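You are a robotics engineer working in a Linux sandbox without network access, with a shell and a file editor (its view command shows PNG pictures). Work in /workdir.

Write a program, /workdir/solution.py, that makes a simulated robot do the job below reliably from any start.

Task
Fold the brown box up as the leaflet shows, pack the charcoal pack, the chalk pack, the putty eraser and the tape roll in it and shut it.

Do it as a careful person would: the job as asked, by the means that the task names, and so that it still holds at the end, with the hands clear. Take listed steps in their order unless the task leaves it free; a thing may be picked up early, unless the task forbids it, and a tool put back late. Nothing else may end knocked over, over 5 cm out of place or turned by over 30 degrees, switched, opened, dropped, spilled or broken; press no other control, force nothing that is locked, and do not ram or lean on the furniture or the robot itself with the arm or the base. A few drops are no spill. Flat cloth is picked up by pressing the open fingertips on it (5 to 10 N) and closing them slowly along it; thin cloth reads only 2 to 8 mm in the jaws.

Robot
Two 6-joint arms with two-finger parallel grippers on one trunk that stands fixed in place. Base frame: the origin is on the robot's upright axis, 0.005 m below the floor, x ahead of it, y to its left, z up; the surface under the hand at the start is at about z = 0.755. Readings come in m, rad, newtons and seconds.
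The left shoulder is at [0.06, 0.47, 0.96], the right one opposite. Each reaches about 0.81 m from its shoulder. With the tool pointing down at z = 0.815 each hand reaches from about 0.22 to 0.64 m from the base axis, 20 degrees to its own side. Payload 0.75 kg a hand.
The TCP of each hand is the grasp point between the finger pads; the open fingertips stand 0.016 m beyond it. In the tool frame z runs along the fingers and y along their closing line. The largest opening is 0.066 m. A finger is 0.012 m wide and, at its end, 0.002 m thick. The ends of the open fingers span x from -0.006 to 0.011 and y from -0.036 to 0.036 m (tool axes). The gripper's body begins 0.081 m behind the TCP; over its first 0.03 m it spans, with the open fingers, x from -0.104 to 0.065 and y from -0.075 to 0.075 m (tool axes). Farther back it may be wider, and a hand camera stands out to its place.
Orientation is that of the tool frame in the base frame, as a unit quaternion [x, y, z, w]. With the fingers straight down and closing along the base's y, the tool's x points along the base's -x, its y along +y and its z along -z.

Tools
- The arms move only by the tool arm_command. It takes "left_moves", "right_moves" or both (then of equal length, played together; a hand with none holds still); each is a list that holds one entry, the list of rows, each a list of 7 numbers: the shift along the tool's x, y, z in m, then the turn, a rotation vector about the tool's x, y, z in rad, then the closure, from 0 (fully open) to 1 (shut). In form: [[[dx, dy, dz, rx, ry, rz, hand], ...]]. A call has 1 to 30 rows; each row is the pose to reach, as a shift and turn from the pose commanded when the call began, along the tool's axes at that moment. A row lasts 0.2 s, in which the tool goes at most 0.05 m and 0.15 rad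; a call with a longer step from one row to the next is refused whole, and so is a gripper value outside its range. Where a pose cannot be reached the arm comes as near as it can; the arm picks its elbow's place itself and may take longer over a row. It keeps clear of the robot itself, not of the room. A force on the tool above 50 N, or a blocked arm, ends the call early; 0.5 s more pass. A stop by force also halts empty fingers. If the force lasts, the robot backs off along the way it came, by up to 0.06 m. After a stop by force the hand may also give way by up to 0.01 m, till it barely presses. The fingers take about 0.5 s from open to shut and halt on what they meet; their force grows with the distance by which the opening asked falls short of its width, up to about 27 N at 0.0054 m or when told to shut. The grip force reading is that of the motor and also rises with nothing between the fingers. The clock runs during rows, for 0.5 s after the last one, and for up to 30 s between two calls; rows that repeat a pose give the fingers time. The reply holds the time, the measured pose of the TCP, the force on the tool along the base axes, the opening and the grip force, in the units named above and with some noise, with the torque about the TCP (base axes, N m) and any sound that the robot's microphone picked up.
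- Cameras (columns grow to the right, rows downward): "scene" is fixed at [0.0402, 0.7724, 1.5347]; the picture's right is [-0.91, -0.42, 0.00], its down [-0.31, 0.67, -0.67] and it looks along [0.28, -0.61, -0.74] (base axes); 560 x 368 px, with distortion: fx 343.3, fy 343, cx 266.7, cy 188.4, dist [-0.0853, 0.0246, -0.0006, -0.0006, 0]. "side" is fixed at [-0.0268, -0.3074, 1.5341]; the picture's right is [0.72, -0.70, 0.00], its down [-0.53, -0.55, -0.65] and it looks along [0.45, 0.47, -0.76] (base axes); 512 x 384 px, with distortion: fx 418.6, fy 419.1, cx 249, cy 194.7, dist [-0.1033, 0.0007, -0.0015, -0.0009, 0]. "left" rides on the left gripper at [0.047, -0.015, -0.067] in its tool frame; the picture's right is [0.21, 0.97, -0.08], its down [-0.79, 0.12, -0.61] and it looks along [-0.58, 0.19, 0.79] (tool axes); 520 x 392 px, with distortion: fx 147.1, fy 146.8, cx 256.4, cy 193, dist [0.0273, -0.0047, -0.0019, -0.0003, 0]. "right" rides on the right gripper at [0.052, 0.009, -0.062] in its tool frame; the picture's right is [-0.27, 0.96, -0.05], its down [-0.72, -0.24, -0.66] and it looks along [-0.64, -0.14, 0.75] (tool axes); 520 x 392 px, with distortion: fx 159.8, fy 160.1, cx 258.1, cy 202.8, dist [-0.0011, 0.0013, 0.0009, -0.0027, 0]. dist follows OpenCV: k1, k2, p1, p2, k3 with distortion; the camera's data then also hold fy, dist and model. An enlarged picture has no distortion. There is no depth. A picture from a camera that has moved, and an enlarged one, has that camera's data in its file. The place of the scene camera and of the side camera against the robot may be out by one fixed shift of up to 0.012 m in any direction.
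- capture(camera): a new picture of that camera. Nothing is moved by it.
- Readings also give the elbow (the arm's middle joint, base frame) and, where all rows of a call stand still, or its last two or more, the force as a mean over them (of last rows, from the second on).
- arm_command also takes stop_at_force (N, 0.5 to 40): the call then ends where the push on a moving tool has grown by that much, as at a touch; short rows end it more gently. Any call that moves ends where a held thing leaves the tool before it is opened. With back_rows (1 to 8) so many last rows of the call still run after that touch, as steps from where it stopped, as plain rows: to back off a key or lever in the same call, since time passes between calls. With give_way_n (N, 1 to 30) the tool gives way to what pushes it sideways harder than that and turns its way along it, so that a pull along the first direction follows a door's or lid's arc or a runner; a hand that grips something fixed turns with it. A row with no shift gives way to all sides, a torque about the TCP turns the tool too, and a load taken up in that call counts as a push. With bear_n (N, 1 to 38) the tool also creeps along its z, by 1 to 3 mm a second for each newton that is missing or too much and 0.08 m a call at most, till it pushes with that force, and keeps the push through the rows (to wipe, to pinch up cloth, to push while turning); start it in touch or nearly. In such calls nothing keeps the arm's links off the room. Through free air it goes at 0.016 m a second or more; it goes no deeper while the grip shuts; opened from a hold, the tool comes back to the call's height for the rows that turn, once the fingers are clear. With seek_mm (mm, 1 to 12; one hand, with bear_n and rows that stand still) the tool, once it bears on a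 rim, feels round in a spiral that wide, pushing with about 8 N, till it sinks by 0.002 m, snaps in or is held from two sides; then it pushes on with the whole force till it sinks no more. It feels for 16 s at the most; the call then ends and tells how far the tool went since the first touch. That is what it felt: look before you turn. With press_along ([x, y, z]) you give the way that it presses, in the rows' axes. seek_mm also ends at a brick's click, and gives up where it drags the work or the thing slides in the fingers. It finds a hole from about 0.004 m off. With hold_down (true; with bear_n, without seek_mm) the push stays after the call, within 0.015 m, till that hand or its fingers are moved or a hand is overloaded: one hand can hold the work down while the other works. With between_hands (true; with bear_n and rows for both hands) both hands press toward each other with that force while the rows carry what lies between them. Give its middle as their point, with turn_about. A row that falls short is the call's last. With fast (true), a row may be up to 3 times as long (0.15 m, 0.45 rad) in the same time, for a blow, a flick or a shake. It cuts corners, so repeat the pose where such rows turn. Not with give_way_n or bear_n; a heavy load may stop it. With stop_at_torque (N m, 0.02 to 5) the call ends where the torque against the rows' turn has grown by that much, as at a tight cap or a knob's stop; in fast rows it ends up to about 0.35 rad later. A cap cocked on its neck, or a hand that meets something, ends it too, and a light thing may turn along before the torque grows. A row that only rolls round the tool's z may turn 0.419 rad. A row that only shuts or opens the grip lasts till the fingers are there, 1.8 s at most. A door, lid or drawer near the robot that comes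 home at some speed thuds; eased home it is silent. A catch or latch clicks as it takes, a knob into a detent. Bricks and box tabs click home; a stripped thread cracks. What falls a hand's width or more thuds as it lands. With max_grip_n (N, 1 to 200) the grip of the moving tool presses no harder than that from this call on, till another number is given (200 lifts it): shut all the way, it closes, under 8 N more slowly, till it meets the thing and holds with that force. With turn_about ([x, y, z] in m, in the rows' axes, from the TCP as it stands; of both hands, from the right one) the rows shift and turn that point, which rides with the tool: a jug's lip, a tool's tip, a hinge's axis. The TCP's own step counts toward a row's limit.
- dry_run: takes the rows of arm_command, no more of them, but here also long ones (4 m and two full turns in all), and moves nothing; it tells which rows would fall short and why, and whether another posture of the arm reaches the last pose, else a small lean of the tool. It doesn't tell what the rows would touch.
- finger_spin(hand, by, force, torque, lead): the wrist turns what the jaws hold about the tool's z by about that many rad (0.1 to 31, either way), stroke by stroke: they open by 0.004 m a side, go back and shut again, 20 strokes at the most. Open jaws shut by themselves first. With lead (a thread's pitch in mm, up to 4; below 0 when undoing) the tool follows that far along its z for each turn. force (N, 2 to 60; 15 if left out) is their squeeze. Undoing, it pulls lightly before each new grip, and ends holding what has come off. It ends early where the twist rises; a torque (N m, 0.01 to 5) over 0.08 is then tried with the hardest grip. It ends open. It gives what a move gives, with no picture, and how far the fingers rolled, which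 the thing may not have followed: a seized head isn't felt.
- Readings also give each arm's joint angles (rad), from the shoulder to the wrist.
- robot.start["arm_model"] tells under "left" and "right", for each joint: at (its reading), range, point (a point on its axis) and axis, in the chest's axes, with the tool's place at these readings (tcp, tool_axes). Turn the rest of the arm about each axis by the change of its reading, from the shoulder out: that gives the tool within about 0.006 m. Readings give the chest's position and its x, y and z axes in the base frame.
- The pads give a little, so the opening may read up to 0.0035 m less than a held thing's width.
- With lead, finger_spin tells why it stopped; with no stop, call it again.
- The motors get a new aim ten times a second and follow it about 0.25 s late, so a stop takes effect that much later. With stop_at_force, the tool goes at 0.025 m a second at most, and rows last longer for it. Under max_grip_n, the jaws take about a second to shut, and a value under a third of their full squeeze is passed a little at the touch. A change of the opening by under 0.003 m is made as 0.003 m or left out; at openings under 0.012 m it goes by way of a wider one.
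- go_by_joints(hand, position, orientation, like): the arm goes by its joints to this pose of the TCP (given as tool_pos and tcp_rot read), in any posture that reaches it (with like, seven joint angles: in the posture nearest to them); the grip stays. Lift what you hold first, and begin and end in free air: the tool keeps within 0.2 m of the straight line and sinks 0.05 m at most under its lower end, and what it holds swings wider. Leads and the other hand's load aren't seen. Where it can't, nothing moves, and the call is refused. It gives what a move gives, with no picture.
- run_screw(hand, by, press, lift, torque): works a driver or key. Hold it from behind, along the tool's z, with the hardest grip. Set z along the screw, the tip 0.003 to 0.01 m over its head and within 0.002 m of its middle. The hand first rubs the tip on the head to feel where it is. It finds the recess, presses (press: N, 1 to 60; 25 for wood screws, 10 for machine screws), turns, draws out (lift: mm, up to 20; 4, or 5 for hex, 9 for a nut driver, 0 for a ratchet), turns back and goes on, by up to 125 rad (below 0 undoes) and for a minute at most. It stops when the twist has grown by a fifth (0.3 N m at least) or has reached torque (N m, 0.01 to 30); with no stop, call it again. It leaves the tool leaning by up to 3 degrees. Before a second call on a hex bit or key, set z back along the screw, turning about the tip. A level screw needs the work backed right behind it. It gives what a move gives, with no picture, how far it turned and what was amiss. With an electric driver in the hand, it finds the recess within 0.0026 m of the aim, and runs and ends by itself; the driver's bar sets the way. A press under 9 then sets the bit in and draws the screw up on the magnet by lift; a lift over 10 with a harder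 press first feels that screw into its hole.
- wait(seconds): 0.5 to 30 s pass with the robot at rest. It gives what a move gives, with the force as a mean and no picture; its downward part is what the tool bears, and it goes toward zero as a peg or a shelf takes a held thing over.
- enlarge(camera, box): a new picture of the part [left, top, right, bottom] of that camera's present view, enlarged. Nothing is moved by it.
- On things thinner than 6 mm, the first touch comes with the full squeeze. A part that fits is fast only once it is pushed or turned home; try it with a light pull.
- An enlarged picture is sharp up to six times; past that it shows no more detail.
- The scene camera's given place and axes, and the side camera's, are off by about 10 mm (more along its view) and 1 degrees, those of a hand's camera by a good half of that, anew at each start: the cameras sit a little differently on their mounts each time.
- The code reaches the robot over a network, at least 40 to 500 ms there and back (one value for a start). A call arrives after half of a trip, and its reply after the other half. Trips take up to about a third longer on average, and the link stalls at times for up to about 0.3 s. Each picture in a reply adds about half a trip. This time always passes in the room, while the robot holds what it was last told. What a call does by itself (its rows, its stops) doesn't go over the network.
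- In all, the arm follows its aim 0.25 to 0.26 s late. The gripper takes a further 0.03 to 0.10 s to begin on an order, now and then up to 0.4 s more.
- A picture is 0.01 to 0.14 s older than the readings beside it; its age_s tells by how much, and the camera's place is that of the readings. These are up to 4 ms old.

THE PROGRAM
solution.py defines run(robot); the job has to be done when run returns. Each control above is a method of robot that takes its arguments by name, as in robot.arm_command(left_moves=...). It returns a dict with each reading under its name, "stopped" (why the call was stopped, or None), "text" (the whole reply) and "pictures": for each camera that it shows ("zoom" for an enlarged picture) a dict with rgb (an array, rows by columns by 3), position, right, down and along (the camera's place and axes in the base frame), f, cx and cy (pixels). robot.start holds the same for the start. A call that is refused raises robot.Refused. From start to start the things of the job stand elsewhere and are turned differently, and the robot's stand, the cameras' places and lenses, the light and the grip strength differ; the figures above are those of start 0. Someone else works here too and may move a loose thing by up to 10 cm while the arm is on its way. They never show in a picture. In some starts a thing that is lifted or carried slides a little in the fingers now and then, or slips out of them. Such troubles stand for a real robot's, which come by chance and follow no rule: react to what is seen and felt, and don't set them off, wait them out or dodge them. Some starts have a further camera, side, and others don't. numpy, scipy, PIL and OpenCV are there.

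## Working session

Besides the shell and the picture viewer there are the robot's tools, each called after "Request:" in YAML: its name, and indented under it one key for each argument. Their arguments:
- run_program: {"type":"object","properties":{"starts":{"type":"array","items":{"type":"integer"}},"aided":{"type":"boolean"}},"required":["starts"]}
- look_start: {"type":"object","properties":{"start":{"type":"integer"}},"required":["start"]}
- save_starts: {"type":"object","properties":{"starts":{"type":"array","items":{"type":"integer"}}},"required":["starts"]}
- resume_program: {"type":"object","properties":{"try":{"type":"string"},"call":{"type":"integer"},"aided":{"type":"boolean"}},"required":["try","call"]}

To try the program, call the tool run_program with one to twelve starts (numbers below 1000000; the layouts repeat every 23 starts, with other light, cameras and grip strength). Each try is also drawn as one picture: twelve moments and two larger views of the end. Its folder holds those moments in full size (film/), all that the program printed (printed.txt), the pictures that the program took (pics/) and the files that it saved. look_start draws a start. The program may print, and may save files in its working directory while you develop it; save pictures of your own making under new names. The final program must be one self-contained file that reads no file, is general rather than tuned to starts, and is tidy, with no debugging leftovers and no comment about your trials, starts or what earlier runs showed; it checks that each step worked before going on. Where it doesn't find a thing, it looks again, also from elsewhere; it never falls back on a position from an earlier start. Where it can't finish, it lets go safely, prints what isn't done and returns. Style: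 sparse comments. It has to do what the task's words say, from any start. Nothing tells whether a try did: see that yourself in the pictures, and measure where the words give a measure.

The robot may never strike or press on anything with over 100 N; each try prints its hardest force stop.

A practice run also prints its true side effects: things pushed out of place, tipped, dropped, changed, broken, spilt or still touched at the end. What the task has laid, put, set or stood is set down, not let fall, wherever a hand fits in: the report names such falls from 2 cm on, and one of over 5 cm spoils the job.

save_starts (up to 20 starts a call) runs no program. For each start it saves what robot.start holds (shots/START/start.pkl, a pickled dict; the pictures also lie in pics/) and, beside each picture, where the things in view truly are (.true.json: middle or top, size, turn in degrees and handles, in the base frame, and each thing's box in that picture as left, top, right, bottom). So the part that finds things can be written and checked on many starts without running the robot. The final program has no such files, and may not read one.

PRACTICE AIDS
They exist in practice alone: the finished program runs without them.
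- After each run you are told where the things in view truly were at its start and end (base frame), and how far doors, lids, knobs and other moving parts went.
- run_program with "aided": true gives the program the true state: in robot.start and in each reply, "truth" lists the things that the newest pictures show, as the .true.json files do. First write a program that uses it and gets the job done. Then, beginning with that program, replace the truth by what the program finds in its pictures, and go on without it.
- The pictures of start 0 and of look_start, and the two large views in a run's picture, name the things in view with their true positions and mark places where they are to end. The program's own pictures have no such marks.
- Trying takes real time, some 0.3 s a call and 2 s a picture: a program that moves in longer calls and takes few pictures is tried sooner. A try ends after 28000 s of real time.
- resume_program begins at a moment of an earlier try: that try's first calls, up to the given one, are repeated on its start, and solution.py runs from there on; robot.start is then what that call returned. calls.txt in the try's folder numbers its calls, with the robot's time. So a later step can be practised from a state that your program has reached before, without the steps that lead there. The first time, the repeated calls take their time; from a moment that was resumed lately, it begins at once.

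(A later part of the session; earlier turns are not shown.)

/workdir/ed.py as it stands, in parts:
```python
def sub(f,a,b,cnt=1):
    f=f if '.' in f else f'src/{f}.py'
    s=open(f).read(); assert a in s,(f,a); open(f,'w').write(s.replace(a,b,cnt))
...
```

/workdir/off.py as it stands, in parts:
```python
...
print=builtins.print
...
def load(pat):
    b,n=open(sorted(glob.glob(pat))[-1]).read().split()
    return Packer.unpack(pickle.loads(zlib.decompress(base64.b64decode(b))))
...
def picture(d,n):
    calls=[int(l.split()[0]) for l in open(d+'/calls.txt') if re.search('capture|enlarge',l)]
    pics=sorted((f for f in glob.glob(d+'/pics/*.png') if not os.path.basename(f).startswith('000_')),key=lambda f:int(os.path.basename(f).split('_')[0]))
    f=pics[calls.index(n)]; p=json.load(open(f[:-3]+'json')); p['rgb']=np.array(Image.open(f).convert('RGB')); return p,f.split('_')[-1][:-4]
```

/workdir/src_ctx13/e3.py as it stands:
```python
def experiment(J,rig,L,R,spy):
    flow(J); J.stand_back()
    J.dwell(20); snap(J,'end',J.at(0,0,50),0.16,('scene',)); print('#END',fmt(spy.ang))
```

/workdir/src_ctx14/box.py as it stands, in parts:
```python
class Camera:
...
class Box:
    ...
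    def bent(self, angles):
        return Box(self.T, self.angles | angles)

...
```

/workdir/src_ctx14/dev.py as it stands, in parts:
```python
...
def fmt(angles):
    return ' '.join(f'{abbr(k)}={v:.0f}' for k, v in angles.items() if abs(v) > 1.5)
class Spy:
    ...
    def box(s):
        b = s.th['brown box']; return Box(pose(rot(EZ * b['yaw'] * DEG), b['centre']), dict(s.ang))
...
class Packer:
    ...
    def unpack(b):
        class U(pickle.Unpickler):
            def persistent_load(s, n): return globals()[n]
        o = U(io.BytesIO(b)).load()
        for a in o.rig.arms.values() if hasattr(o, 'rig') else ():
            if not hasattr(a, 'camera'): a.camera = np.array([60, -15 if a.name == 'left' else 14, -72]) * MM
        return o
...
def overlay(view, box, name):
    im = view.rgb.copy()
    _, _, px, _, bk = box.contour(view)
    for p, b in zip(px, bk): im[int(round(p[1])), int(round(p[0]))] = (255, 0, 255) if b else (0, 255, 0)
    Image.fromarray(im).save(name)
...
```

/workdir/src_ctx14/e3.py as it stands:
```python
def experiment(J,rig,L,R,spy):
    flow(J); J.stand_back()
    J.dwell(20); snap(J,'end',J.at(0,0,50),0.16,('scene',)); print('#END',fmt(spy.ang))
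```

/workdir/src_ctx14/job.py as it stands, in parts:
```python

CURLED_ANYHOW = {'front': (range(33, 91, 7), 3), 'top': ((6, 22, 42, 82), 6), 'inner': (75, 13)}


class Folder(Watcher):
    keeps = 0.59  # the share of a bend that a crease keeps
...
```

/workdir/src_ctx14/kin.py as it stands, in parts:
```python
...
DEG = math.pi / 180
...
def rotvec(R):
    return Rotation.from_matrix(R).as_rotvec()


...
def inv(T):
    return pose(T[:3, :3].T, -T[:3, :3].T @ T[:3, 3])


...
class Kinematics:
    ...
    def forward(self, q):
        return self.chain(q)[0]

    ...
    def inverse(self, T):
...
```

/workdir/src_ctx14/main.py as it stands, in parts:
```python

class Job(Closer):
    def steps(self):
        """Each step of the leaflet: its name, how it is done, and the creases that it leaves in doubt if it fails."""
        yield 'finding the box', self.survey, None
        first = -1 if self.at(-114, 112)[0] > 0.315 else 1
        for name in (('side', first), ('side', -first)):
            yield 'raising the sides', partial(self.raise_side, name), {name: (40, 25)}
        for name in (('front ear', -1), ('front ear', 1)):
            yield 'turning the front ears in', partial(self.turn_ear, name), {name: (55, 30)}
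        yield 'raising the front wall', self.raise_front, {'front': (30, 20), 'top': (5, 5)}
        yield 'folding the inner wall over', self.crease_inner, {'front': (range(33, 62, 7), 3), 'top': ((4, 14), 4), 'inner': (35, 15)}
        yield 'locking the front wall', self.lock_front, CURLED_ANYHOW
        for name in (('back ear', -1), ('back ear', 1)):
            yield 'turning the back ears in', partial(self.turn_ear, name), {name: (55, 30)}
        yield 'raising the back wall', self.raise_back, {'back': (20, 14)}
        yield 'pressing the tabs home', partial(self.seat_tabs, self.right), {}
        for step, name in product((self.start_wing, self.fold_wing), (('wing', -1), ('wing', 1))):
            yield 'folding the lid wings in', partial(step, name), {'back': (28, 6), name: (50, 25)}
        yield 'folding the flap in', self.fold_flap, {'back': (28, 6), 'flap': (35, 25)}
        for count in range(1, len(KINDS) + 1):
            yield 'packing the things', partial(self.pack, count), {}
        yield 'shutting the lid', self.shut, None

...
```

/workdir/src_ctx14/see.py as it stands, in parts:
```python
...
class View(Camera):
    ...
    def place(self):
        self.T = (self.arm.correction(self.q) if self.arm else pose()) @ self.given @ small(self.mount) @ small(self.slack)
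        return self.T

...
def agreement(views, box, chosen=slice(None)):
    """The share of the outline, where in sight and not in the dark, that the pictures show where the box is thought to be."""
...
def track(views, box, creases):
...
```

```bash
cd /workdir && cat src/dev.py | cut -c1-220 | sed -n 1,200p; cat r2.py; sed -n 385,420p runs/094_start207/calls.txt | cut -c1-120
```

```text
import pickle, base64, zlib, io, os, re
from PIL import Image
np.set_printoptions(suppress=True, linewidth=200, precision=1)
import builtins
def print(*a):
    with open('log.txt', 'a') as f: builtins.print(*a, file=f)
def tip(J, a, f=-1): return apply(inv(J.box.T) @ a.tool, TIP + EY * f * a.opening / 2) * 1000
def brief(J, a, tag='', f=-1):
    print(f"#{J.rig.robot.n} {tag} {tip(J,a,f).round(1).tolist()} F{(J.box.T[:3,:3].T@a.force).round().astype(int).tolist()} o{a.opening*1000:.1f} {J.rig.robot.state()}".replace(', ', ','))
SHORT = {'left side': ('side', -1), 'right side': ('side', 1), 'left front ear': ('front ear', -1), 'right front ear': ('front ear', 1),
         'front wall': 'front', 'wall top': 'top', 'inner wall': 'inner', 'left back ear': ('back ear', -1), 'right back ear': ('back ear', 1),
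         'back wall': 'back', 'lid': 'lid', 'left lid wing': ('wing', -1), 'right lid wing': ('wing', 1), 'lid flap': 'flap'}
def abbr(k):
    return k if isinstance(k, str) else ''.join(w[0] for w in k[0].split()) + '-+'[k[1] > 0]
def fmt(angles):
    return ' '.join(f'{abbr(k)}={v:.0f}' for k, v in angles.items() if abs(v) > 1.5)
class Spy:
    def __init__(s, robot):
        s.r = robot; s.start = robot.start; s.Refused = robot.Refused; s.n = 0; s.th = {}; s.ang = {}; s.fresh = {}; s.k = 0; s.shown = {}; s.rec = []; s.J = None; s.take(robot.start)
    def take(s, r):
        s.fresh = {}
        for t in r.get('truth', []):
            s.th[t['name']] = t
            if 'moves' in t and t['name'][10:] in SHORT: s.ang[SHORT[t['name'][10:]]] = s.fresh[SHORT[t['name'][10:]]] = t['now']
    def box(s):
        b = s.th['brown box']; return Box(pose(rot(EZ * b['yaw'] * DEG), b['centre']), dict(s.ang))
    def state(s):
        b = s.th.get('brown box')
        if not b: return ''
        return f"box {[round(x*1000) for x in b['centre']]} {b['yaw']:.0f} t{b['tilt']} " + s.changed()
    def changed(s):
        new = {k: s.fresh[k] for k in NAMES if k in s.fresh and abs(s.fresh[k] - s.shown.get(k, 0)) > 1.5}; s.shown.update(new)
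        return ' '.join(f'{abbr(k)}={v:.0f}' for k, v in new.items())
    def __getattr__(s, name):
        def f(**k):
            s.n += 1
            if s.rec and s.rec[-1][0] == s.n - 1: s.rec[-1][1].update({a.name: a.command for a in s.J.rig.arms.values()})
            r = getattr(s.r, name)(**k); s.take(r)
            s.last = r
            if s.J and name == 'arm_command':
                s.rec.append((s.n, {a.name: a.command for a in s.J.rig.arms.values()}, {x: y for x, y in r.items() if x not in ('pictures', 'truth', 'text')}))
                if s.n % 5 == 0: pickle.dump(s.rec, open('rec.pkl', 'wb'))
            odd = [l for l in r['text'].split('\n') if not re.match(r'(left_|right_|chest|time_s|taken|left joints|right joints|[\d.]+ times|every row|stops so far)', l)]
            if odd: print(f'  #{s.n} !', ' | '.join(odd)[:300])
            return r
        return f
def note(J, tag=''):
    r = J.rig
    o = ' '.join(f"{a.name[0]}: e{(J.box.T[:3,:3].T@a.error()[:3]*1000).round().astype(int).tolist()} fz{a.force[2]:.0f} o{a.opening*1000:.1f}" for a in r.arms.values() if a.aim is not None and a.tool[2,3]<J.box.T[2,3]+0
    print(f'#{r.robot.n} {tag} {o} | {r.robot.state()}'.replace(', ', ','))
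def snap(J, tag, P=None, half=0.16, cams=('scene', 'side')):
    spy = J.rig.robot
    for cam in cams:
        if cam in ('left', 'right'):
            p = spy.capture(camera=cam)['pictures'][cam]
        elif cam in J.fixed:
            c = J.fixed[cam]; Q = J.box.T[:3, 3] + 0.03 * EZ if P is None else P
            x, y = c.project(Q); h = half / np.linalg.norm(Q - c.T[:3, 3]) * c.focal[0]
            H, W = c.rgb.shape[:2]
            p = spy.enlarge(camera=cam, box=[max(0, int(x - h)), max(0, int(y - h * .7)), min(W, int(x + h)), min(H, int(y + h * .7))])['pictures']['zoom']
        else: continue
        Image.fromarray(p['rgb']).save(f's{spy.n:03d}_{tag}_{cam}.png')
def checkpoint(J, tag):
    spy = J.rig.robot; J.rig.robot = None; J.rig.heard = 'click' * ('click' in J.rig.heard)
    import copy
    K = copy.deepcopy(J); J.rig.robot = spy
    for c in K.fixed.values():
        for a, v in list(vars(c).items()):
            if isinstance(v, np.ndarray) and v.size > 1e4: setattr(c, a, np.zeros(v.shape[:2] + (0,)))
    open(f'ck_{tag}.txt', 'w').write(base64.b64encode(zlib.compress(pickle.dumps(Packer.pack(K)))).decode() + f' {spy.n}')
    print(f'CHECKPOINT {tag} call {spy.n}')
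class Packer:
    @staticmethod
    def pack(o):
        f = io.BytesIO()
        class P(pickle.Pickler):
            def persistent_id(s, x):
                return x.__name__ if isinstance(x, type) and globals().get(x.__name__) is x and x.__module__ == Packer.__module__ else None
        P(f).dump(o); return f.getvalue()
    @staticmethod
    def unpack(b):
        class U(pickle.Unpickler):
            def persistent_load(s, n): return globals()[n]
        o = U(io.BytesIO(b)).load()
        for a in o.rig.arms.values() if hasattr(o, 'rig') else ():
            if not hasattr(a, 'camera'): a.camera = np.array([60, -15 if a.name == 'left' else 14, -72]) * MM
        return o
def restore(spy):
    b, n = CHECK.split()
    J = Packer.unpack(pickle.loads(zlib.decompress(base64.b64decode(b)))); J.rig.robot = spy; spy.n = int(n); spy.J = J
    return J
Mover.chance = np.random.default_rng(0)
def overlay(view, box, name):
    im = view.rgb.copy()
    _, _, px, _, bk = box.contour(view)
    for p, b in zip(px, bk): im[int(round(p[1])), int(round(p[0]))] = (255, 0, 255) if b else (0, 255, 0)
    Image.fromarray(im).save(name)
def flow(J, first=0, last=99, tries=6):
    import traceback
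    if first == 0: J.wake()
    for i, (task, step, doubts) in enumerate(J.steps()):
        if not first <= i <= last: continue
        def f():
            try: step()
            except Trouble as e:
                print(f'#{J.rig.robot.n} TROUBLE {i} {e} @', ' '.join(f'{x.name}:{x.lineno}' for x in traceback.extract_tb(e.__traceback__)[1:4])); raise
        J.persist(f, doubts, tries)
        if isinstance(J.rig.robot, Spy): checkpoint(J, f'{i:02d}')
def run(robot):
    import traceback
    spy = Spy(robot)
    J = restore(spy) if CHECK else Job(spy)
    spy.J = J
    try: experiment(J, J.rig, J.rig.left, J.rig.right, spy)
    except Trouble as e: print('#END GAVE UP', e)
    except Exception: print('#END CRASH', traceback.format_exc()[-700:])
    pickle.dump(spy.rec, open('rec.pkl', 'wb'))
    checkpoint(J, 'end')
ITEMS = {'charcoal pack': 'charcoal pack', 'chalk pack': 'chalk pack', 'putty eraser': 'putty eraser', 'tape roll': 'tape roll'}
def true_things(J):
    spy = J.rig.robot
    J.things = {k: Thing(J.frame @ pose(rot(EZ * spy.th[k]['yaw'] * DEG), spy.th[k]['centre']), np.array(spy.th[k]['size']), k == 'tape roll') for k in ITEMS if k in spy.th}
def dump_views(J, views, name, **more):
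    import copy
    vs = [copy.copy(v) for v in views]
    for v in vs: v.log = None
    open(name, 'wb').write(Packer.pack(dict(views=vs, th=dict(J.rig.robot.th), frame=J.frame, board=J.board, **more)))
real_look, real_survey = Job.look, Job.survey
USE_TRUTH = False
def dev_survey(J):
    spy = J.rig.robot; views = real_survey(J); J.frame = getattr(J, 'frame', pose())
    print(f"#{spy.n} SURVEY", (J.box.T[:3,3]*1000).round(), 'off', ((J.box.T[:3,3]-spy.box().T[:3,3])*1000).round() if spy.th else '', 'agree', round(agreement(views, J.box), 2), 'edge', np.round(J.edge,2).tolist(), 'boa
    dump_views(J, views, 'survey.pkl', box=J.box)
    return views
def dev_look(J, creases, *a, **k):
    spy = J.rig.robot; guess = J.box.bent({n: np.mean(x[0]) for n, x in creases.items()}); spy.ang = {}
    views = real_look(J, creases, *a, **k); est = J.box
    if not spy.th:
        print(f"#{spy.n} LOOK {(est.T[:2,3]*1000).round().astype(int).tolist()} {rotvec(est.T[:3,:3])[2]/DEG:.0f} a{agreement(views, est):.2f} " + fmt({n: est.angles[n] for n in creases}))
        dump_views(J, views, f'look{spy.n:04d}.pkl', guess=guess, creases=creases, true=None)
        return views
    if not hasattr(J, 'framed'): J.frame = est.T @ inv(spy.box().T); J.framed = 1
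    true = Box(J.frame @ spy.box().T, guess.angles | spy.ang); true.T[2, 3] = est.T[2, 3]
    dump_views(J, views, f'look{spy.n:04d}.pkl', guess=guess, creases=creases, true=true)
    D = inv(true.T) @ est.T
    print(f"#{spy.n} LOOK {(true.T[:2,3]*1000).round().astype(int).tolist()} {spy.th['brown box']['yaw']:.0f} d{(D[:2,3]*1000).round().astype(int).tolist()} a{agreement(views, est):.2f} ".replace(', ', ',')
          + ' '.join(f'{abbr(n)}={true.angles[n]:.0f}({est.angles[n]-true.angles[n]:+.0f})' for n in NAMES if n in creases or abs(true.angles[n] - est.angles[n]) > 4))
    if USE_TRUTH:
        J.box = Box(est.T if np.linalg.norm(D[:2, 3]) < 0.004 else true.T, true.angles)
    return views
Job.look, Job.survey = dev_look, dev_survey
def traced(J):
    play = Rig.play
    def f(s, tracks, **k):
        import sys
        fr = sys._getframe(1)
        while fr.f_code.co_name in ('move', 'swing', 'nudge', 'settle', 'pause', 'follow'): fr = fr.f_back
        try: play(s, tracks, **k)
        finally:
            if fr.f_code.co_name not in QUIET:
                for a in tracks: brief(J, a, f"{fr.f_code.co_name}:{fr.f_lineno-fr.f_code.co_firstlineno} {a.name[0]} e{(J.box.T[:3,:3].T@a.error()[:3]*1000).round().astype(int).tolist()} g{s.robot.last[a.name+'_grip_for
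    Rig.play = f
QUIET = {'travel', 'approach', 'rise'}
def rewind(J, rec, n):
    """set the arms' state to that after call n of an earlier try"""
    _, cmds, reply = [r for r in rec if r[0] == n][0]
    for a in J.rig.arms.values():
        a.take(reply); a.command = cmds[a.name]; a.aim = a.q + a.offsets; a.trim = np.zeros(6); a.gap = a.opening
    J.rig.robot.n = n
def closeup(J, cam, P, half, tag):
    spy = J.rig.robot
    c = J.fixed[cam] if cam in J.fixed else J.snapshot(J.rig.arms[cam])
    x, y = c.project(P); h = half / np.linalg.norm(P - c.T[:3, 3]) * c.focal[0]; H, W = c.rgb.shape[:2]
    if cam not in J.fixed: Image.fromarray(c.rgb).save(f's{spy.n:03d}_{tag}_{cam}.png')
    try: p = spy.enlarge(camera=cam, box=[max(0, int(x - h)), max(0, int(y - h * .7)), min(W, int(x + h)), min(H, int(y + h * .7))])['pictures']['zoom']
    except spy.Refused: return
    Image.fromarray(p['rgb']).save(f's{spy.n:03d}_{tag}_{cam}.png')
def chain(J):
    a = J.rig.robot.ang; b = Box(pose(), dict(a))
    p = b.point('inner', 50, -195) * 1000
    return f"({a['front']},{a['top']},{a['inner']}) tab x{p[1]+96.5:.2f} z{p[2]:.2f}"
real_find = Job.find_things
def dev_find(J, views):
    real_find(J, views); spy = J.rig.robot; out = []
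    if not isinstance(spy, Spy): return
    frame = getattr(J, 'frame', None)
    if frame is None: frame = J.frame = J.box.T @ inv(spy.box().T) if spy.th else pose()
    for k in ITEMS:
        if k not in J.things: out.append(k[:4] + ' MISSING'); continue
        x = J.things[k]; s = f"{k[:4]} {(x.T[:2,3]*1000).round().astype(int).tolist()}"
        if k in spy.th:
            t = spy.th[k]; D = inv(frame @ pose(rot(EZ * t['yaw'] * DEG), t['centre'])) @ x.T
            s += f" d{np.linalg.norm(D[:2,3])*1000:.0f} z{D[2,3]*1000:.0f} {0 if x.round else wrap(rotvec(D[:3,:3])[2],math.pi)/DEG:.0f}°" + (f" TILT{t['tilt']}" if t['tilt'] > 3 else '')
        out.append(s)
    print(f'#{spy.n} THINGS', ' | '.join(out).replace(', ', ','))
    dump_views(J, views, f'things{spy.n:04d}.pkl', box=J.box, edge=J.edge)
Job.find_things = dev_find
def wrap(angle, period=2 * math.pi):
    return (angle + period / 2) % period - period / 2
# r2.py run first last [ck]
from off import *
d=glob.glob(f'runs/{sys.argv[1]}')[0]; a,b=int(sys.argv[2]),int(sys.argv[3])
J=load(d+f'/ck_{sys.argv[4] if len(sys.argv)>4 else "end"}.txt'); B=inv(J.box.T); last={}
for n,cmd,r in pickle.load(open(d+'/rec.pkl','rb')):
    if not a-1<=n<=b: continue
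    o=[]
    for arm in J.rig.arms.values():
        arm.take(r); c=cmd[arm.name]
        if n>=a and (arm.name not in last or np.abs(last[arm.name]-arm.read).max()>3e-4 or np.abs(last[arm.name+'c']-c).max()>1e-6 or abs(last[arm.name+'o']-arm.opening)>1e-3):
            o.append(f"{arm.name[0]} {(apply(B@arm.tool,TIP)*1000).round(1).tolist()} lag{(B[:3,:3]@(c-arm.read)[:3,3]*1000).round().astype(int).tolist()} F{(B[:3,:3]@arm.force).round().astype(int).tolist()} o{arm.opening*1000:.1f} g{r[arm.name+'_grip_force']:.0f}".replace(', ',','))
        last[arm.name]=arm.read; last[arm.name+'c']=c; last[arm.name+'o']=arm.opening
    if n>=a: print(n,' '.join(o))
385 950.5 s arm_command
386 951.6 s go_by_joints
387 955.1 s arm_command
388 956.2 s go_by_joints
389 959.7 s arm_command
390 960.1 s capture
391 964.9 s arm_command
392 965.2 s capture
393 965.9 s enlarge
394 966.5 s enlarge
395 976.5 s arm_command
396 976.8 s capture
397 977.4 s enlarge
398 978.0 s enlarge
399 982.2 s arm_command
400 982.6 s capture
401 987.3 s arm_command
402 987.7 s capture
403 994.7 s arm_command
404 995.0 s capture
405 995.6 s enlarge
406 996.2 s enlarge
407 1006.4 s arm_command
408 1006.7 s capture
409 1007.3 s enlarge
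410 1007.9 s enlarge
411 1012.5 s arm_command
412 1012.9 s capture
413 1017.6 s arm_command
414 1018.0 s capture
415 1018.6 s enlarge
416 1019.2 s enlarge
417 1028.2 s arm_command
418 1028.6 s capture
419 1029.2 s enlarge
420 1029.8 s enlarge
```

```bash
cd /workdir && grep -E 'LOOK|TROUBLE|END' runs/095_start207/log.txt | cut -c1-150 | sed -n 7,20p; cat > /tmp/t.py <<'EOF'
exec(open('off.py').read())
J=load('runs/095_start207/ck_06.txt'); d='runs/094_start207'
s=pickle.load(open('shots/0/start.pkl','rb')) if 0 else None
def view(n):
    p,cam=picture(d,n)
    if cam=='zoom':
        c=min(J.fixed.values(),key=lambda c:np.linalg.norm(c.given[:3,3]-np.array(p['position'])))
        return View(p,c.mount)
    arm=J.left
    old=Packer.unpack(open(sorted(glob.glob('runs/095_start207/look*.pkl'))[3],'rb').read())['views'][0]
    M=inv(arm.kin.forward(old.q))@old.given
    T=Camera(p).T@inv(M); arm.q=arm.kin.inverse(T)
    return View(p,arm.mount,arm)
for ns in ((390,392,393,394),(400,402,404,405,406),(412,414,415,416)):
    vs=[view(n) for n in ns]
    for extra in ({}, {('side',s):(J.box.angles['side',s],7) for s in (-1,1)}, {(k,s):(J.box.angles[k,s],7) for k in ('side','front ear') for s in (-1,1)}):
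        cr=CURLED_ANYHOW|extra
        guess=J.box.bent({k:np.mean(a) for k,(a,_) in cr.items()})
        for v in vs: v.slack[:]=0; v.place()
        b=track(vs,guess,cr)
        print(ns[0],len(extra),(b.T[:2,3]*1000).round(),round(rotvec(b.T[:3,:3])[2]/DEG),fmt(b.angles),'a%.2f'%agreement(vs,b),[round(agreement([v],b),2) for v in vs])
ims=[]
for v in vs:
    overlay(v,b,'/tmp/o.png'); ims.append(cv2.resize(np.array(Image.open('/tmp/o.png')),(620,460)))
Image.fromarray(np.vstack([np.hstack(ims[:2]),np.hstack(ims[2:4])])).save('v/m.png')
EOF
python3 /tmp/t.py
```

```text
#212 LOOK [388,235] 0 d[0,0] a0.97 s+=40(+0)
#230 LOOK [384,237] 0 d[1,-1] a0.98 s+=59(+1)
#247 LOOK [405,237] 0 d[1,-1] a0.98 s+=81(+1)
#274 LOOK [402,235] 1 d[0,0] a0.92 fe-=87(-1)
#301 LOOK [393,235] 2 d[0,-1] a0.94 fe+=87(-2)
#330 LOOK [394,237] 3 d[1,0] a0.86 front=52(-2) top=9(+2) inner=2(+2)
#346 LOOK [388,230] 4 d[1,0] a0.78 front=47(-1) top=10(-1) inner=59(+3)
#406 TROUBLE 7 the inner wall does not go down @ lock_front:1646 double_front:1634 pinch_front:1601
#422 LOOK [407,242] 4 d[1,-1] a0.91 front=52(-4) top=33(+9) inner=78(-7)
#453 TROUBLE 7 the inner wall does not go down @ lock_front:1646 double_front:1634 pinch_front:1601
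#469 LOOK [421,249] 4 d[0,0] a0.92 front=52(-3) top=33(+7) inner=78(-6)
#482 LOOK [404,236] 0 d[1,0] a0.96 top=33(+7) inner=77(-5)
#534 LOOK [407,235] 3 d[1,0] a0.94 front=89(+0) top=91(-6) inner=88(+8)
#560 LOOK [404,231] 3 d[0,-1] a0.94 top=91(-6) inner=88(+8) be-=86(+1)
390 0 [377. 202.] 13 front=32 top=47 inner=34 s-=79 fe-=86 s+=82 fe+=85 a0.39 [0.46, 0.48, 0.33, 0.37]
390 2 [370. 202.] 11 front=39 top=5 inner=68 s-=82 fe-=86 s+=66 fe+=85 a0.71 [0.72, 0.8, 0.72, 0.63]
390 4 [370. 201.] 11 front=40 top=5 inner=68 s-=82 fe-=84 s+=66 fe+=88 a0.71 [0.72, 0.8, 0.72, 0.64]
400 0 [378. 202.] 13 front=41 top=23 inner=46 s-=79 fe-=86 s+=82 fe+=85 a0.44 [0.74, 0.23, 0.59, 0.35, 0.36]
400 2 [369. 204.] 11 front=38 top=9 inner=62 s-=82 fe-=86 s+=67 fe+=85 a0.73 [0.95, 0.56, 0.89, 0.69, 0.6]
400 4 [369. 204.] 11 front=38 top=9 inner=63 s-=81 fe-=80 s+=67 fe+=79 a0.72 [0.91, 0.58, 0.89, 0.69, 0.59]
412 0 [377. 201.] 13 front=41 top=19 inner=53 s-=79 fe-=86 s+=82 fe+=85 a0.39 [0.44, 0.41, 0.31, 0.4]
412 2 [370. 202.] 11 front=42 top=4 inner=66 s-=82 fe-=86 s+=66 fe+=85 a0.71 [0.76, 0.75, 0.7, 0.66]
412 4 [370. 202.] 11 front=42 top=4 inner=65 s-=82 fe-=82 s+=66 fe+=86 a0.71 [0.76, 0.75, 0.7, 0.65]
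```

```bash
cd /workdir && cat > /tmp/e.py <<'EOF'
from ed import *
sub('job',"""
CURLED_ANYHOW = {'front': (range(33, 91, 7), 3), 'top': ((6, 22, 42, 82), 6), 'inner': (75, 13)}

""","")
sub('main',"""class Job(Closer):""","""LOOSE_SIDES = {('side', -1): (80, 7), ('side', 1): (80, 7)}
CURLED_ANYHOW = {'front': (range(33, 91, 7), 3), 'top': ((6, 22, 42, 82), 6), 'inner': (75, 13)}


class Job(Closer):""")
sub('main',"""yield 'turning the front ears in', partial(self.turn_ear, name), {name: (55, 30)}""","""yield 'turning the front ears in', partial(self.turn_ear, name), LOOSE_SIDES | {name: (55, 30)}""")
sub('main',"""self.raise_front, {'front': (30, 20), 'top': (5, 5)}""","""self.raise_front, LOOSE_SIDES | {'front': (30, 20), 'top': (5, 5)}""")
sub('main',"self.lock_front, CURLED_ANYHOW","self.lock_front, CURLED_ANYHOW | LOOSE_SIDES")
EOF
PYTHONPATH=. python3 /tmp/e.py; head -5 src/job.py; head -8 src/main.py; python3 build.py src/e3.py
```

```text
class Folder(Watcher):
    keeps = 0.59  # the share of a bend that a crease keeps
    slippery = False


LOOSE_SIDES = {('side', -1): (80, 7), ('side', 1): (80, 7)}
CURLED_ANYHOW = {'front': (range(33, 91, 7), 3), 'top': ((6, 22, 42, 82), 6), 'inner': (75, 13)}


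class Job(Closer):
    def steps(self):
```

Request:
run_program:
  starts: [201,204,205,209,210,208]
  aided: true

```text
start 201: the program ran to its end; ended at 640 s after 364 calls; force stops 0; side effects: kit box right back ear is still touched; kit box back is still touched; picture: runs/101_start201/film.png
truly, at the start (base frame, m): brown box middle [0.441, 0.307, 0.754], turned 4.0 degrees; charcoal pack middle [0.618, 0.036, 0.771], turned 110.0 degrees; brown box inside top [0.441, 0.309, 0.756], turned 4.0 degrees; chalk pack middle [0.548, -0.001, 0.77], turned -97.0 degrees; putty eraser middle [0.477, -0.033, 0.769], turned -158.0 degrees; tape roll middle [0.412, -0.042, 0.771], turned 166.0 degrees; narrow green board middle [0.512, -0.006, 0.757], turned -67.0 degrees; brown box left front ear middle [0.336, 0.178, 0.754], turned to -0.0 degrees (shut 90.0, open 0.0); red drape middle [0.552, -0.208, 0.771], its own corners [[0.517, -0.199, 0.753], [0.485, -0.275, 0.77], [0.637, -0.253, 0.753], [0.557, -0.117, 0.753]], 28% lying open; brown box left side middle [0.327, 0.299, 0.754], turned to 0.0 degrees (shut 90.0, open 0.0); brown box front wall middle [0.449, 0.188, 0.754], turned to -0.0 degrees (shut 90.0, open 0.0); brown box wall top middle [0.451, 0.163, 0.754], turned to 0.0 degrees (shut 90.0, open 0.0); brown box inner wall middle [0.453, 0.137, 0.754], turned to 0.0 degrees (shut 90.0, open 0.0); brown box left back ear middle [0.319, 0.418, 0.754], turned to 0.0 degrees (shut 90.0, open 0.0); brown box right front ear middle [0.563, 0.194, 0.754], turned to -0.0 degrees (shut 90.0, open 0.0); brown box back wall middle [0.433, 0.426, 0.754], turned to -0.0 degrees (shut 90.0, open 0.0)
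truly, at the end (base frame, m): brown box middle [0.525, -0.006, 1.077], turned 90.0 degrees; charcoal pack middle [0.618, 0.036, 0.771], turned 110.0 degrees; brown box inside top [0.523, -0.006, 1.078], turned 90.0 degrees; chalk pack middle [0.548, -0.001, 0.77], turned -97.0 degrees; putty eraser middle [0.477, -0.033, 0.769], turned -158.0 degrees; tape roll middle [0.412, -0.042, 0.771], turned 166.0 degrees; brown box right back ear middle [0.407, 0.106, 1.096], turned to -1.6 degrees (shut 90.0, open 0.0); brown box right lid wing middle [0.29, 0.1, 1.07], turned to 0.6 degrees (shut 90.0, open 0.0); brown box right side middle [0.525, 0.107, 1.093], turned to 10.4 degrees (shut 90.0, open 0.0); brown box back wall middle [0.406, -0.006, 1.077], turned to -9.6 degrees (shut 90.0, open 0.0); brown box lid middle [0.293, -0.004, 1.06], turned to -1.5 degrees (shut 90.0, open 0.0); brown box left lid wing middle [0.29, -0.108, 1.049], turned to 0.4 degrees (shut 90.0, open 0.0); brown box left back ear middle [0.407, -0.104, 1.093], turned to -1.1 degrees (shut 90.0, open 0.0); brown box right front ear middle [0.647, 0.106, 1.089], turned to 0.6 degrees (shut 90.0, open 0.0); brown box lid flap middle [0.185, -0.002, 1.042], turned to 0.0 degrees (shut 90.0, open 0.0); brown box left side middle [0.525, -0.103, 1.089], turned to 80.5 degrees (shut 90.0, open 0.0)
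truly, parts that move: brown box left front ear turns from 90 (shut) to 0 (open) degrees: -0 at the start, -3 to -0 on the way, -1.2 at the end; brown box left side turns from 90 (shut) to 0 (open) degrees: 0 at the start, -0.5 to 136.7 on the way, 80.5 at the end; brown box front wall turns from 90 (shut) to 0 (open) degrees: -0 at the start, -0 to 0.4 on the way, 0.3 at the end; brown box wall top turns from 90 (shut) to 0 (open) degrees: 0 at the start, 0 to 0.1 on the way, 0.1 at the end; brown box inner wall turns from 90 (shut) to 0 (open) degrees: 0 at the start, 0 to 0.1 on the way, 0.1 at the end; brown box left back ear turns from 90 (shut) to 0 (open) degrees: 0 at the start, -3.1 to 0.3 on the way, -1.1 at the end; brown box right front ear turns from 90 (shut) to 0 (open) degrees: -0 at the start, -0 to 0.7 on the way, 0.6 at the end; brown box back wall turns from 90 (shut) to 0 (open) degrees: -0 at the start, -10 to -0 on the way, -9.6 at the end

start 204: the program ran to its end; ended at 3892 s after 1765 calls; force stops 0; side effects: none; picture: runs/101_start204/film.png
truly, at the start (base frame, m): brown box middle [0.505, 0.205, 0.758], turned 20.0 degrees; charcoal pack middle [0.662, -0.155, 0.773], turned -84.0 degrees; brown box inside top [0.504, 0.207, 0.759], turned 20.0 degrees; chalk pack middle [0.601, -0.154, 0.772], turned 93.0 degrees; putty eraser middle [0.513, -0.141, 0.773], turned 14.0 degrees; tape roll middle [0.435, -0.096, 0.773], turned -49.0 degrees; brown box left side middle [0.397, 0.167, 0.758], turned to 0.0 degrees (shut 90.0, open 0.0); brown box left front ear middle [0.438, 0.052, 0.758], turned to 0.0 degrees (shut 90.0, open 0.0); brown box left back ear middle [0.358, 0.278, 0.758], turned to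 0.0 degrees (shut 90.0, open 0.0); half bush middle [0.536, -0.699, 0.765], turned -150.0 degrees; brown box front wall middle [0.545, 0.093, 0.758], turned to -0.0 degrees (shut 90.0, open 0.0); brown box back wall middle [0.465, 0.317, 0.758], turned to -0.0 degrees (shut 90.0, open 0.0); brown box wall top middle [0.554, 0.068, 0.758], turned to -0.0 degrees (shut 90.0, open 0.0); half bush middle [0.598, -0.644, 0.765], turned -94.0 degrees; brown box inner wall middle [0.562, 0.044, 0.758], turned to 0.0 degrees (shut 90.0, open 0.0); brown box left lid wing middle [0.327, 0.392, 0.758], turned to 0.0 degrees (shut 90.0, open 0.0)
truly, at the end (base frame, m): brown box middle [0.453, 0.089, 0.758], turned 3.0 degrees; charcoal pack middle [0.502, 0.119, 0.768], turned -86.0 degrees; brown box inside top [0.453, 0.09, 0.759], turned 3.0 degrees; chalk pack middle [0.451, 0.058, 0.768], turned 109.0 degrees; putty eraser middle [0.403, 0.038, 0.768], turned 109.0 degrees; tape roll middle [0.408, 0.142, 0.768], turned -104.0 degrees; brown box left back ear middle [0.382, 0.178, 0.78], turned to 89.4 degrees (shut 90.0, open 0.0); brown box left lid wing middle [0.349, 0.087, 0.814], turned to -8.9 degrees (shut 90.0, open 0.0); brown box back wall middle [0.448, 0.186, 0.78], turned to 88.1 degrees (shut 90.0, open 0.0); brown box left side middle [0.361, 0.083, 0.78], turned to 89.0 degrees (shut 90.0, open 0.0); brown box lid middle [0.453, 0.095, 0.811], turned to 86.5 degrees (shut 90.0, open 0.0); red drape middle [0.505, -0.328, 0.774], its own corners [[0.474, -0.311, 0.757], [0.424, -0.376, 0.773], [0.575, -0.391, 0.757], [0.533, -0.241, 0.757]], 28% lying open; brown box right back ear middle [0.514, 0.186, 0.78], turned to 89.4 degrees (shut 90.0, open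 0.0)
truly, parts that move: brown box left side turns from 90 (shut) to 0 (open) degrees: 0 at the start, -0.2 to 136.5 on the way, 89 at the end; brown box left front ear turns from 90 (shut) to 0 (open) degrees: 0 at the start, -2.9 to 146.8 on the way, 89.6 at the end; brown box left back ear turns from 90 (shut) to 0 (open) degrees: 0 at the start, -3 to 144.1 on the way, 89.4 at the end; brown box front wall turns from 90 (shut) to 0 (open) degrees: -0 at the start, -2.6 to 90.8 on the way, 89.3 at the end; brown box back wall turns from 90 (shut) to 0 (open) degrees: -0 at the start, -1.3 to 90.6 on the way, 88.1 at the end; brown box wall top turns from 90 (shut) to 0 (open) degrees: -0 at the start, -0.1 to 93.3 on the way, 87.2 at the end; brown box inner wall turns from 90 (shut) to 0 (open) degrees: 0 at the start, 0 to 132 on the way, 91.9 at the end; brown box left lid wing turns from 90 (shut) to 0 (open) degrees: 0 at the start, -17.1 to 14.7 on the way, -8.9 at the end

start 205: the program ran to its end; ended at 2160 s after 974 calls; force stops 0; side effects: none; picture: runs/101_start205/film.png
truly, at the start (base frame, m): brown box middle [0.475, 0.168, 0.754], turned 14.0 degrees; charcoal pack middle [0.656, -0.211, 0.77], turned -120.0 degrees; brown box inside top [0.475, 0.17, 0.756], turned 14.0 degrees; chalk pack middle [0.563, -0.229, 0.769], turned 68.0 degrees; putty eraser middle [0.474, -0.268, 0.769], turned -52.0 degrees; tape roll middle [0.413, -0.238, 0.77], turned -159.0 degrees; brown box left side middle [0.365, 0.14, 0.754], turned to 0.0 degrees (shut 90.0, open 0.0); brown box left front ear middle [0.395, 0.022, 0.754], turned to -0.0 degrees (shut 90.0, open 0.0); brown box left back ear middle [0.336,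 0.255, 0.754], turned to 0.0 degrees (shut 90.0, open 0.0); brown box front wall middle [0.505, 0.052, 0.754], turned to -0.0 degrees (shut 90.0, open 0.0); brown box wall top middle [0.511, 0.027, 0.754], turned to -0.0 degrees (shut 90.0, open 0.0); brown box back wall middle [0.446, 0.283, 0.754], turned to -0.0 degrees (shut 90.0, open 0.0); brown box inner wall middle [0.517, 0.003, 0.754], turned to 0.0 degrees (shut 90.0, open 0.0); brown box left lid wing middle [0.316, 0.371, 0.754], turned to 0.0 degrees (shut 90.0, open 0.0); brown box right side middle [0.586, 0.196, 0.754], turned to 0.0 degrees (shut 90.0, open 0.0); brown box right front ear middle [0.616, 0.078, 0.754], turned to -0.0 degrees (shut 90.0, open 0.0)
truly, at the end (base frame, m): brown box middle [0.421, 0.002, 0.754], turned 1.0 degrees; charcoal pack middle [0.44, 0.036, 0.765], turned -89.0 degrees; brown box inside top [0.421, 0.003, 0.756], turned 1.0 degrees; chalk pack middle [0.384, 0.045, 0.765], turned 91.0 degrees; putty eraser middle [0.453, -0.054, 0.764], turned -179.0 degrees; brown box left front ear middle [0.36, -0.093, 0.777], turned to 89.6 degrees (shut 90.0, open 0.0); brown box left back ear middle [0.354, 0.094, 0.777], turned to 89.4 degrees (shut 90.0, open 0.0); brown box wall top middle [0.423, -0.092, 0.799], turned to 92.3 degrees (shut 90.0, open 0.0); brown box front wall middle [0.423, -0.095, 0.777], turned to 89.4 degrees (shut 90.0, open 0.0); brown box back wall middle [0.42, 0.099, 0.777], turned to 87.7 degrees (shut 90.0, open 0.0); brown box inner wall middle [0.423, -0.088, 0.777], turned to 86.8 degrees (shut 90.0, open 0.0); brown box lid flap middle [0.423, -0.084, 0.775], turned to 85.3 degrees (shut 90.0, open 0.0); red drape middle [0.507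, -0.447, 0.771], its own corners [[0.475, -0.432, 0.753], [0.43, -0.502, 0.77], [0.584, -0.504, 0.753], [0.529, -0.359, 0.753]], 27% lying open; narrow green board middle [0.528, -0.239, 0.757], turned -83.0 degrees; brown box right front ear middle [0.486, -0.091, 0.777], turned to 89.6 degrees (shut 90.0, open 0.0); brown box left lid wing middle [0.336, 0.005, 0.779], turned to 96.3 degrees (shut 90.0, open 0.0)
truly, parts that move: brown box left side turns from 90 (shut) to 0 (open) degrees: 0 at the start, -0.9 to 131.9 on the way, 89.5 at the end; brown box left front ear turns from 90 (shut) to 0 (open) degrees: -0 at the start, -1.3 to 146.5 on the way, 89.6 at the end; brown box left back ear turns from 90 (shut) to 0 (open) degrees: 0 at the start, -0.2 to 146.1 on the way, 89.4 at the end; brown box front wall turns from 90 (shut) to 0 (open) degrees: -0 at the start, -2.8 to 91.6 on the way, 89.4 at the end; brown box wall top turns from 90 (shut) to 0 (open) degrees: -0 at the start, -0 to 93.8 on the way, 92.3 at the end; brown box back wall turns from 90 (shut) to 0 (open) degrees: -0 at the start, -2.7 to 90.5 on the way, 87.7 at the end; brown box inner wall turns from 90 (shut) to 0 (open) degrees: 0 at the start, 0 to 126.7 on the way, 86.8 at the end; brown box left lid wing turns from 90 (shut) to 0 (open) degrees: 0 at the start, -0.4 to 162.9 on the way, 96.3 at the end

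start 209: the program ran to its end; ended at 2040 s after 859 calls; force stops 0; side effects: none; picture: runs/101_start209/film.png
truly, at the start (base frame, m): brown box middle [0.425, 0.055, 0.745], turned -12.0 degrees; charcoal pack middle [0.48, -0.273, 0.76], turned 85.0 degrees; brown box inside top [0.426, 0.057, 0.746], turned -12.0 degrees; chalk pack middle [0.393, -0.245, 0.76], turned -92.0 degrees; putty eraser middle [0.332, -0.24, 0.759], turned -142.0 degrees; tape roll middle [0.276, -0.197, 0.76], turned 174.0 degrees; red drape middle [0.322, -0.421, 0.762], its own corners [[0.293, -0.4, 0.744], [0.235, -0.459, 0.76], [0.382, -0.494, 0.744], [0.361, -0.339, 0.744]], 28% lying open; wooden tray middle [0.514, -0.467, 0.757], turned -102.0 degrees; narrow green board middle [0.378, -0.236, 0.747], turned -105.0 degrees; brown box left side middle [0.314, 0.078, 0.745], turned to 0.0 degrees (shut 90.0, open 0.0); brown box left front ear middle [0.289, -0.041, 0.745], turned to -0.0 degrees (shut 90.0, open 0.0); brown box left back ear middle [0.338, 0.194, 0.745], turned to 0.0 degrees (shut 90.0, open 0.0); brown box front wall middle [0.401, -0.062, 0.745], turned to -0.0 degrees (shut 90.0, open 0.0); brown box wall top middle [0.396, -0.087, 0.745], turned to 0.0 degrees (shut 90.0, open 0.0); brown box back wall middle [0.45, 0.172, 0.745], turned to -0.0 degrees (shut 90.0, open 0.0); brown box inner wall middle [0.391, -0.112, 0.745], turned to 0.0 degrees (shut 90.0, open 0.0)
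truly, at the end (base frame, m): brown box middle [0.399, 0.003, 0.745], turned -1.0 degrees; charcoal pack middle [0.385, 0.055, 0.755], turned 14.0 degrees; brown box inside top [0.399, 0.005, 0.746], turned -1.0 degrees; chalk pack middle [0.429, 0.014, 0.755], turned -167.0 degrees; putty eraser middle [0.418, -0.058, 0.754], turned 178.0 degrees; tape roll middle [0.347, -0.024, 0.755], turned 138.0 degrees; red drape middle [0.322, -0.421, 0.762], its own corners [[0.293, -0.4, 0.744], [0.235, -0.459, 0.76], [0.382, -0.494, 0.744], [0.361, -0.339, 0.744]], 28% lying open; narrow green board middle [0.378, -0.236, 0.747], turned -105.0 degrees; brown box wall top middle [0.396, -0.091, 0.79], turned to 92.2 degrees (shut 90.0, open 0.0); brown box left back ear middle [0.335, 0.098, 0.767], turned to 89.4 degrees (shut 90.0, open 0.0); brown box left front ear middle [0.333, -0.089, 0.768], turned to 89.6 degrees (shut 90.0, open 0.0); brown box front wall middle [0.396, -0.094, 0.767], turned to 89.4 degrees (shut 90.0, open 0.0); brown box back wall middle [0.401, 0.1, 0.767], turned to 87.7 degrees (shut 90.0, open 0.0); brown box inner wall middle [0.397, -0.087, 0.767], turned to 86.9 degrees (shut 90.0, open 0.0); brown box lid flap middle [0.397, -0.082, 0.765], turned to 85.4 degrees (shut 90.0, open 0.0); brown box right front ear middle [0.46, -0.092, 0.768], turned to 89.6 degrees (shut 90.0, open 0.0)
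truly, parts that move: brown box left side turns from 90 (shut) to 0 (open) degrees: 0 at the start, 0 to 136.9 on the way, 89.5 at the end; brown box left front ear turns from 90 (shut) to 0 (open) degrees: -0 at the start, -3.4 to 145.7 on the way, 89.6 at the end; brown box left back ear turns from 90 (shut) to 0 (open) degrees: 0 at the start, -3.6 to 145.3 on the way, 89.4 at the end; brown box front wall turns from 90 (shut) to 0 (open) degrees: -0 at the start, -1 to 91 on the way, 89.4 at the end; brown box wall top turns from 90 (shut) to 0 (open) degrees: 0 at the start, 0 to 93.8 on the way, 92.2 at the end; brown box back wall turns from 90 (shut) to 0 (open) degrees: -0 at the start, -1.8 to 90.5 on the way, 87.7 at the end; brown box inner wall turns from 90 (shut) to 0 (open) degrees: 0 at the start, 0 to 131.1 on the way, 86.9 at the end; brown box right side turns from 90 (shut) to 0 (open) degrees: 0 at the start, -0.3 to 138.5 on the way, 89.6 at the end

start 210: the program ran to its end; ended at 1993 s after 773 calls; force stops 0; side effects: none; picture: runs/101_start210/film.png
truly, at the start (base frame, m): brown box middle [0.51, 0.186, 0.755], turned -5.0 degrees; charcoal pack middle [0.556, -0.102, 0.769], turned -97.0 degrees; brown box inside top [0.511, 0.187, 0.756], turned -5.0 degrees; chalk pack middle [0.482, -0.124, 0.77], turned -99.0 degrees; putty eraser middle [0.417, -0.101, 0.769], turned -161.0 degrees; tape roll middle [0.329, -0.13, 0.77], turned 32.0 degrees; brown box left front ear middle [0.386, 0.075, 0.755], turned to -0.0 degrees (shut 90.0, open 0.0); brown box left side middle [0.397, 0.196, 0.755], turned to 0.0 degrees (shut 90.0, open 0.0); brown box front wall middle [0.5, 0.067, 0.755], turned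 to -0.0 degrees (shut 90.0, open 0.0); brown box wall top middle [0.497, 0.041, 0.755], turned to -0.0 degrees (shut 90.0, open 0.0); brown box inner wall middle [0.495, 0.016, 0.755], turned to 0.0 degrees (shut 90.0, open 0.0); brown box left back ear middle [0.408, 0.314, 0.755], turned to 0.0 degrees (shut 90.0, open 0.0); narrow green board middle [0.458, -0.114, 0.757], turned -83.0 degrees; brown box back wall middle [0.521, 0.304, 0.755], turned to -0.0 degrees (shut 90.0, open 0.0); brown box right front ear middle [0.613, 0.054, 0.755], turned to -0.0 degrees (shut 90.0, open 0.0); brown box right side middle [0.624, 0.175, 0.755], turned to 0.0 degrees (shut 90.0, open 0.0)
truly, at the end (base frame, m): brown box middle [0.39, 0.057, 0.755], turned 5.0 degrees; charcoal pack middle [0.441, 0.043, 0.765], turned -84.0 degrees; brown box inside top [0.39, 0.058, 0.756], turned 5.0 degrees; chalk pack middle [0.363, 0.047, 0.765], turned -175.0 degrees; putty eraser middle [0.355, -0.006, 0.765], turned -174.0 degrees; tape roll middle [0.364, 0.108, 0.765], turned -14.0 degrees; brown box left back ear middle [0.316, 0.144, 0.777], turned to 89.4 degrees (shut 90.0, open 0.0); red drape middle [0.437, -0.332, 0.772], its own corners [[0.405, -0.315, 0.754], [0.357, -0.383, 0.77], [0.509, -0.391, 0.754], [0.461, -0.243, 0.754]], 29% lying open; brown box back wall middle [0.381, 0.154, 0.777], turned to 87.8 degrees (shut 90.0, open 0.0); brown box right back ear middle [0.448, 0.155, 0.777], turned to 89.9 degrees (shut 90.0, open 0.0); brown box lid middle [0.39, 0.063, 0.796], turned to 94.2 degrees (shut 90.0, open 0.0); brown box left lid wing middle [0.305, 0.053, 0.779], turned to 96.3 degrees (shut 90.0, open 0.0); brown box left side middle [0.299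, 0.048, 0.777], turned to 89.5 degrees (shut 90.0, open 0.0); brown box left front ear middle [0.336, -0.042, 0.777], turned to 89.6 degrees (shut 90.0, open 0.0); brown box wall top middle [0.398, -0.037, 0.8], turned to 92.0 degrees (shut 90.0, open 0.0); brown box front wall middle [0.399, -0.04, 0.777], turned to 89.4 degrees (shut 90.0, open 0.0)
truly, parts that move: brown box left front ear turns from 90 (shut) to 0 (open) degrees: -0 at the start, -3 to 144.9 on the way, 89.6 at the end; brown box left side turns from 90 (shut) to 0 (open) degrees: 0 at the start, -0.1 to 136.3 on the way, 89.5 at the end; brown box front wall turns from 90 (shut) to 0 (open) degrees: -0 at the start, -2.3 to 90.7 on the way, 89.4 at the end; brown box wall top turns from 90 (shut) to 0 (open) degrees: -0 at the start, -0.1 to 93.8 on the way, 92 at the end; brown box inner wall turns from 90 (shut) to 0 (open) degrees: 0 at the start, 0 to 139.4 on the way, 87 at the end; brown box left back ear turns from 90 (shut) to 0 (open) degrees: 0 at the start, -2.8 to 145.4 on the way, 89.4 at the end; brown box back wall turns from 90 (shut) to 0 (open) degrees: -0 at the start, -1.8 to 90.5 on the way, 87.8 at the end; brown box right front ear turns from 90 (shut) to 0 (open) degrees: -0 at the start, -4.9 to 146.2 on the way, 89.6 at the end

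start 208: the program ran to its end; ended at 994 s after 454 calls; force stops 0; side effects: none; picture: runs/101_start208/film.png
truly, at the start (base frame, m): brown box middle [0.39, 0.204, 0.743], turned -23.0 degrees; charcoal pack middle [0.594, -0.037, 0.758], turned -93.0 degrees; brown box inside top [0.391, 0.206, 0.745], turned -23.0 degrees; chalk pack middle [0.522, -0.057, 0.758], turned -110.0 degrees; putty eraser middle [0.447, -0.047, 0.759], turned 168.0 degrees; tape roll middle [0.366, -0.045, 0.759], turned 157.0 degrees; brown box inner wall middle [0.323, 0.047, 0.743], turned to 0.0 degrees (shut 90.0, open 0.0); narrow green board middle [0.483, -0.052, 0.746], turned -82.0 degrees; brown box left side middle [0.285, 0.249, 0.743], turned to 0.0 degrees (shut 90.0, open 0.0); brown box wall top middle [0.333, 0.071, 0.743], turned to 0.0 degrees (shut 90.0, open 0.0); brown box right front ear middle [0.447, 0.048, 0.743], turned to -0.0 degrees (shut 90.0, open 0.0); brown box front wall middle [0.344, 0.095, 0.743], turned to -0.0 degrees (shut 90.0, open 0.0); brown box back wall middle [0.437, 0.314, 0.743], turned to -0.0 degrees (shut 90.0, open 0.0); brown box left back ear middle [0.332, 0.358, 0.743], turned to 0.0 degrees (shut 90.0, open 0.0); brown box left front ear middle [0.238, 0.137, 0.743], turned to -0.0 degrees (shut 90.0, open 0.0); brown box right side middle [0.495, 0.16, 0.743], turned to 0.0 degrees (shut 90.0, open 0.0)
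truly, at the end (base frame, m): brown box middle [0.404, 0.338, 0.743], turned 1.0 degrees; charcoal pack middle [0.594, -0.037, 0.758], turned -93.0 degrees; brown box inside top [0.404, 0.339, 0.745], turned 1.0 degrees; chalk pack middle [0.522, -0.057, 0.758], turned -110.0 degrees; putty eraser middle [0.447, -0.047, 0.759], turned 168.0 degrees; tape roll middle [0.366, -0.045, 0.759], turned 157.0 degrees; brown box left front ear middle [0.334, 0.242, 0.774], turned to 87.2 degrees (shut 90.0, open 0.0); brown box left side middle [0.305, 0.336, 0.765], turned to 70.9 degrees (shut 90.0, open 0.0); brown box left back ear middle [0.304, 0.455, 0.764], turned to -1.0 degrees (shut 90.0, open 0.0); red drape middle [0.463, -0.298, 0.76], its own corners [[0.43, -0.287, 0.742], [0.393, -0.362, 0.759], [0.545, -0.347, 0.742], [0.474, -0.208, 0.742]], 28% lying open; brown box front wall middle [0.406, 0.218, 0.743], turned to 0.1 degrees (shut 90.0, open 0.0); brown box right front ear middle [0.472, 0.244, 0.769], turned to 87.1 degrees (shut 90.0, open 0.0); brown box wall top middle [0.406, 0.192, 0.743], turned to 0.2 degrees (shut 90.0, open 0.0); brown box inner wall middle [0.407, 0.167, 0.743], turned to 0.0 degrees (shut 90.0, open 0.0); brown box right side middle [0.499, 0.339, 0.766], turned to 82.0 degrees (shut 90.0, open 0.0); brown box back wall middle [0.403, 0.457, 0.743], turned to -0.2 degrees (shut 90.0, open 0.0)
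truly, parts that move: brown box inner wall turns from 90 (shut) to 0 (open) degrees: 0 at the start, 0 to 2.4 on the way, 0 at the end; brown box left side turns from 90 (shut) to 0 (open) degrees: 0 at the start, -0.6 to 137.1 on the way, 70.9 at the end; brown box wall top turns from 90 (shut) to 0 (open) degrees: 0 at the start, -0.1 to 1.5 on the way, 0.2 at the end; brown box right front ear turns from 90 (shut) to 0 (open) degrees: -0 at the start, -5.6 to 146.3 on the way, 87.1 at the end; brown box front wall turns from 90 (shut) to 0 (open) degrees: -0 at the start, -2.9 to 0.3 on the way, 0.1 at the end; brown box back wall turns from 90 (shut) to 0 (open) degrees: -0 at the start, -1.7 to 0.4 on the way, -0.2 at the end; brown box left back ear turns from 90 (shut) to 0 (open) degrees: 0 at the start, -4 to 0.6 on the way, -1 at the end; brown box left front ear turns from 90 (shut) to 0 (open) degrees: -0 at the start, -3.8 to 146.6 on the way, 87.2 at the end
```

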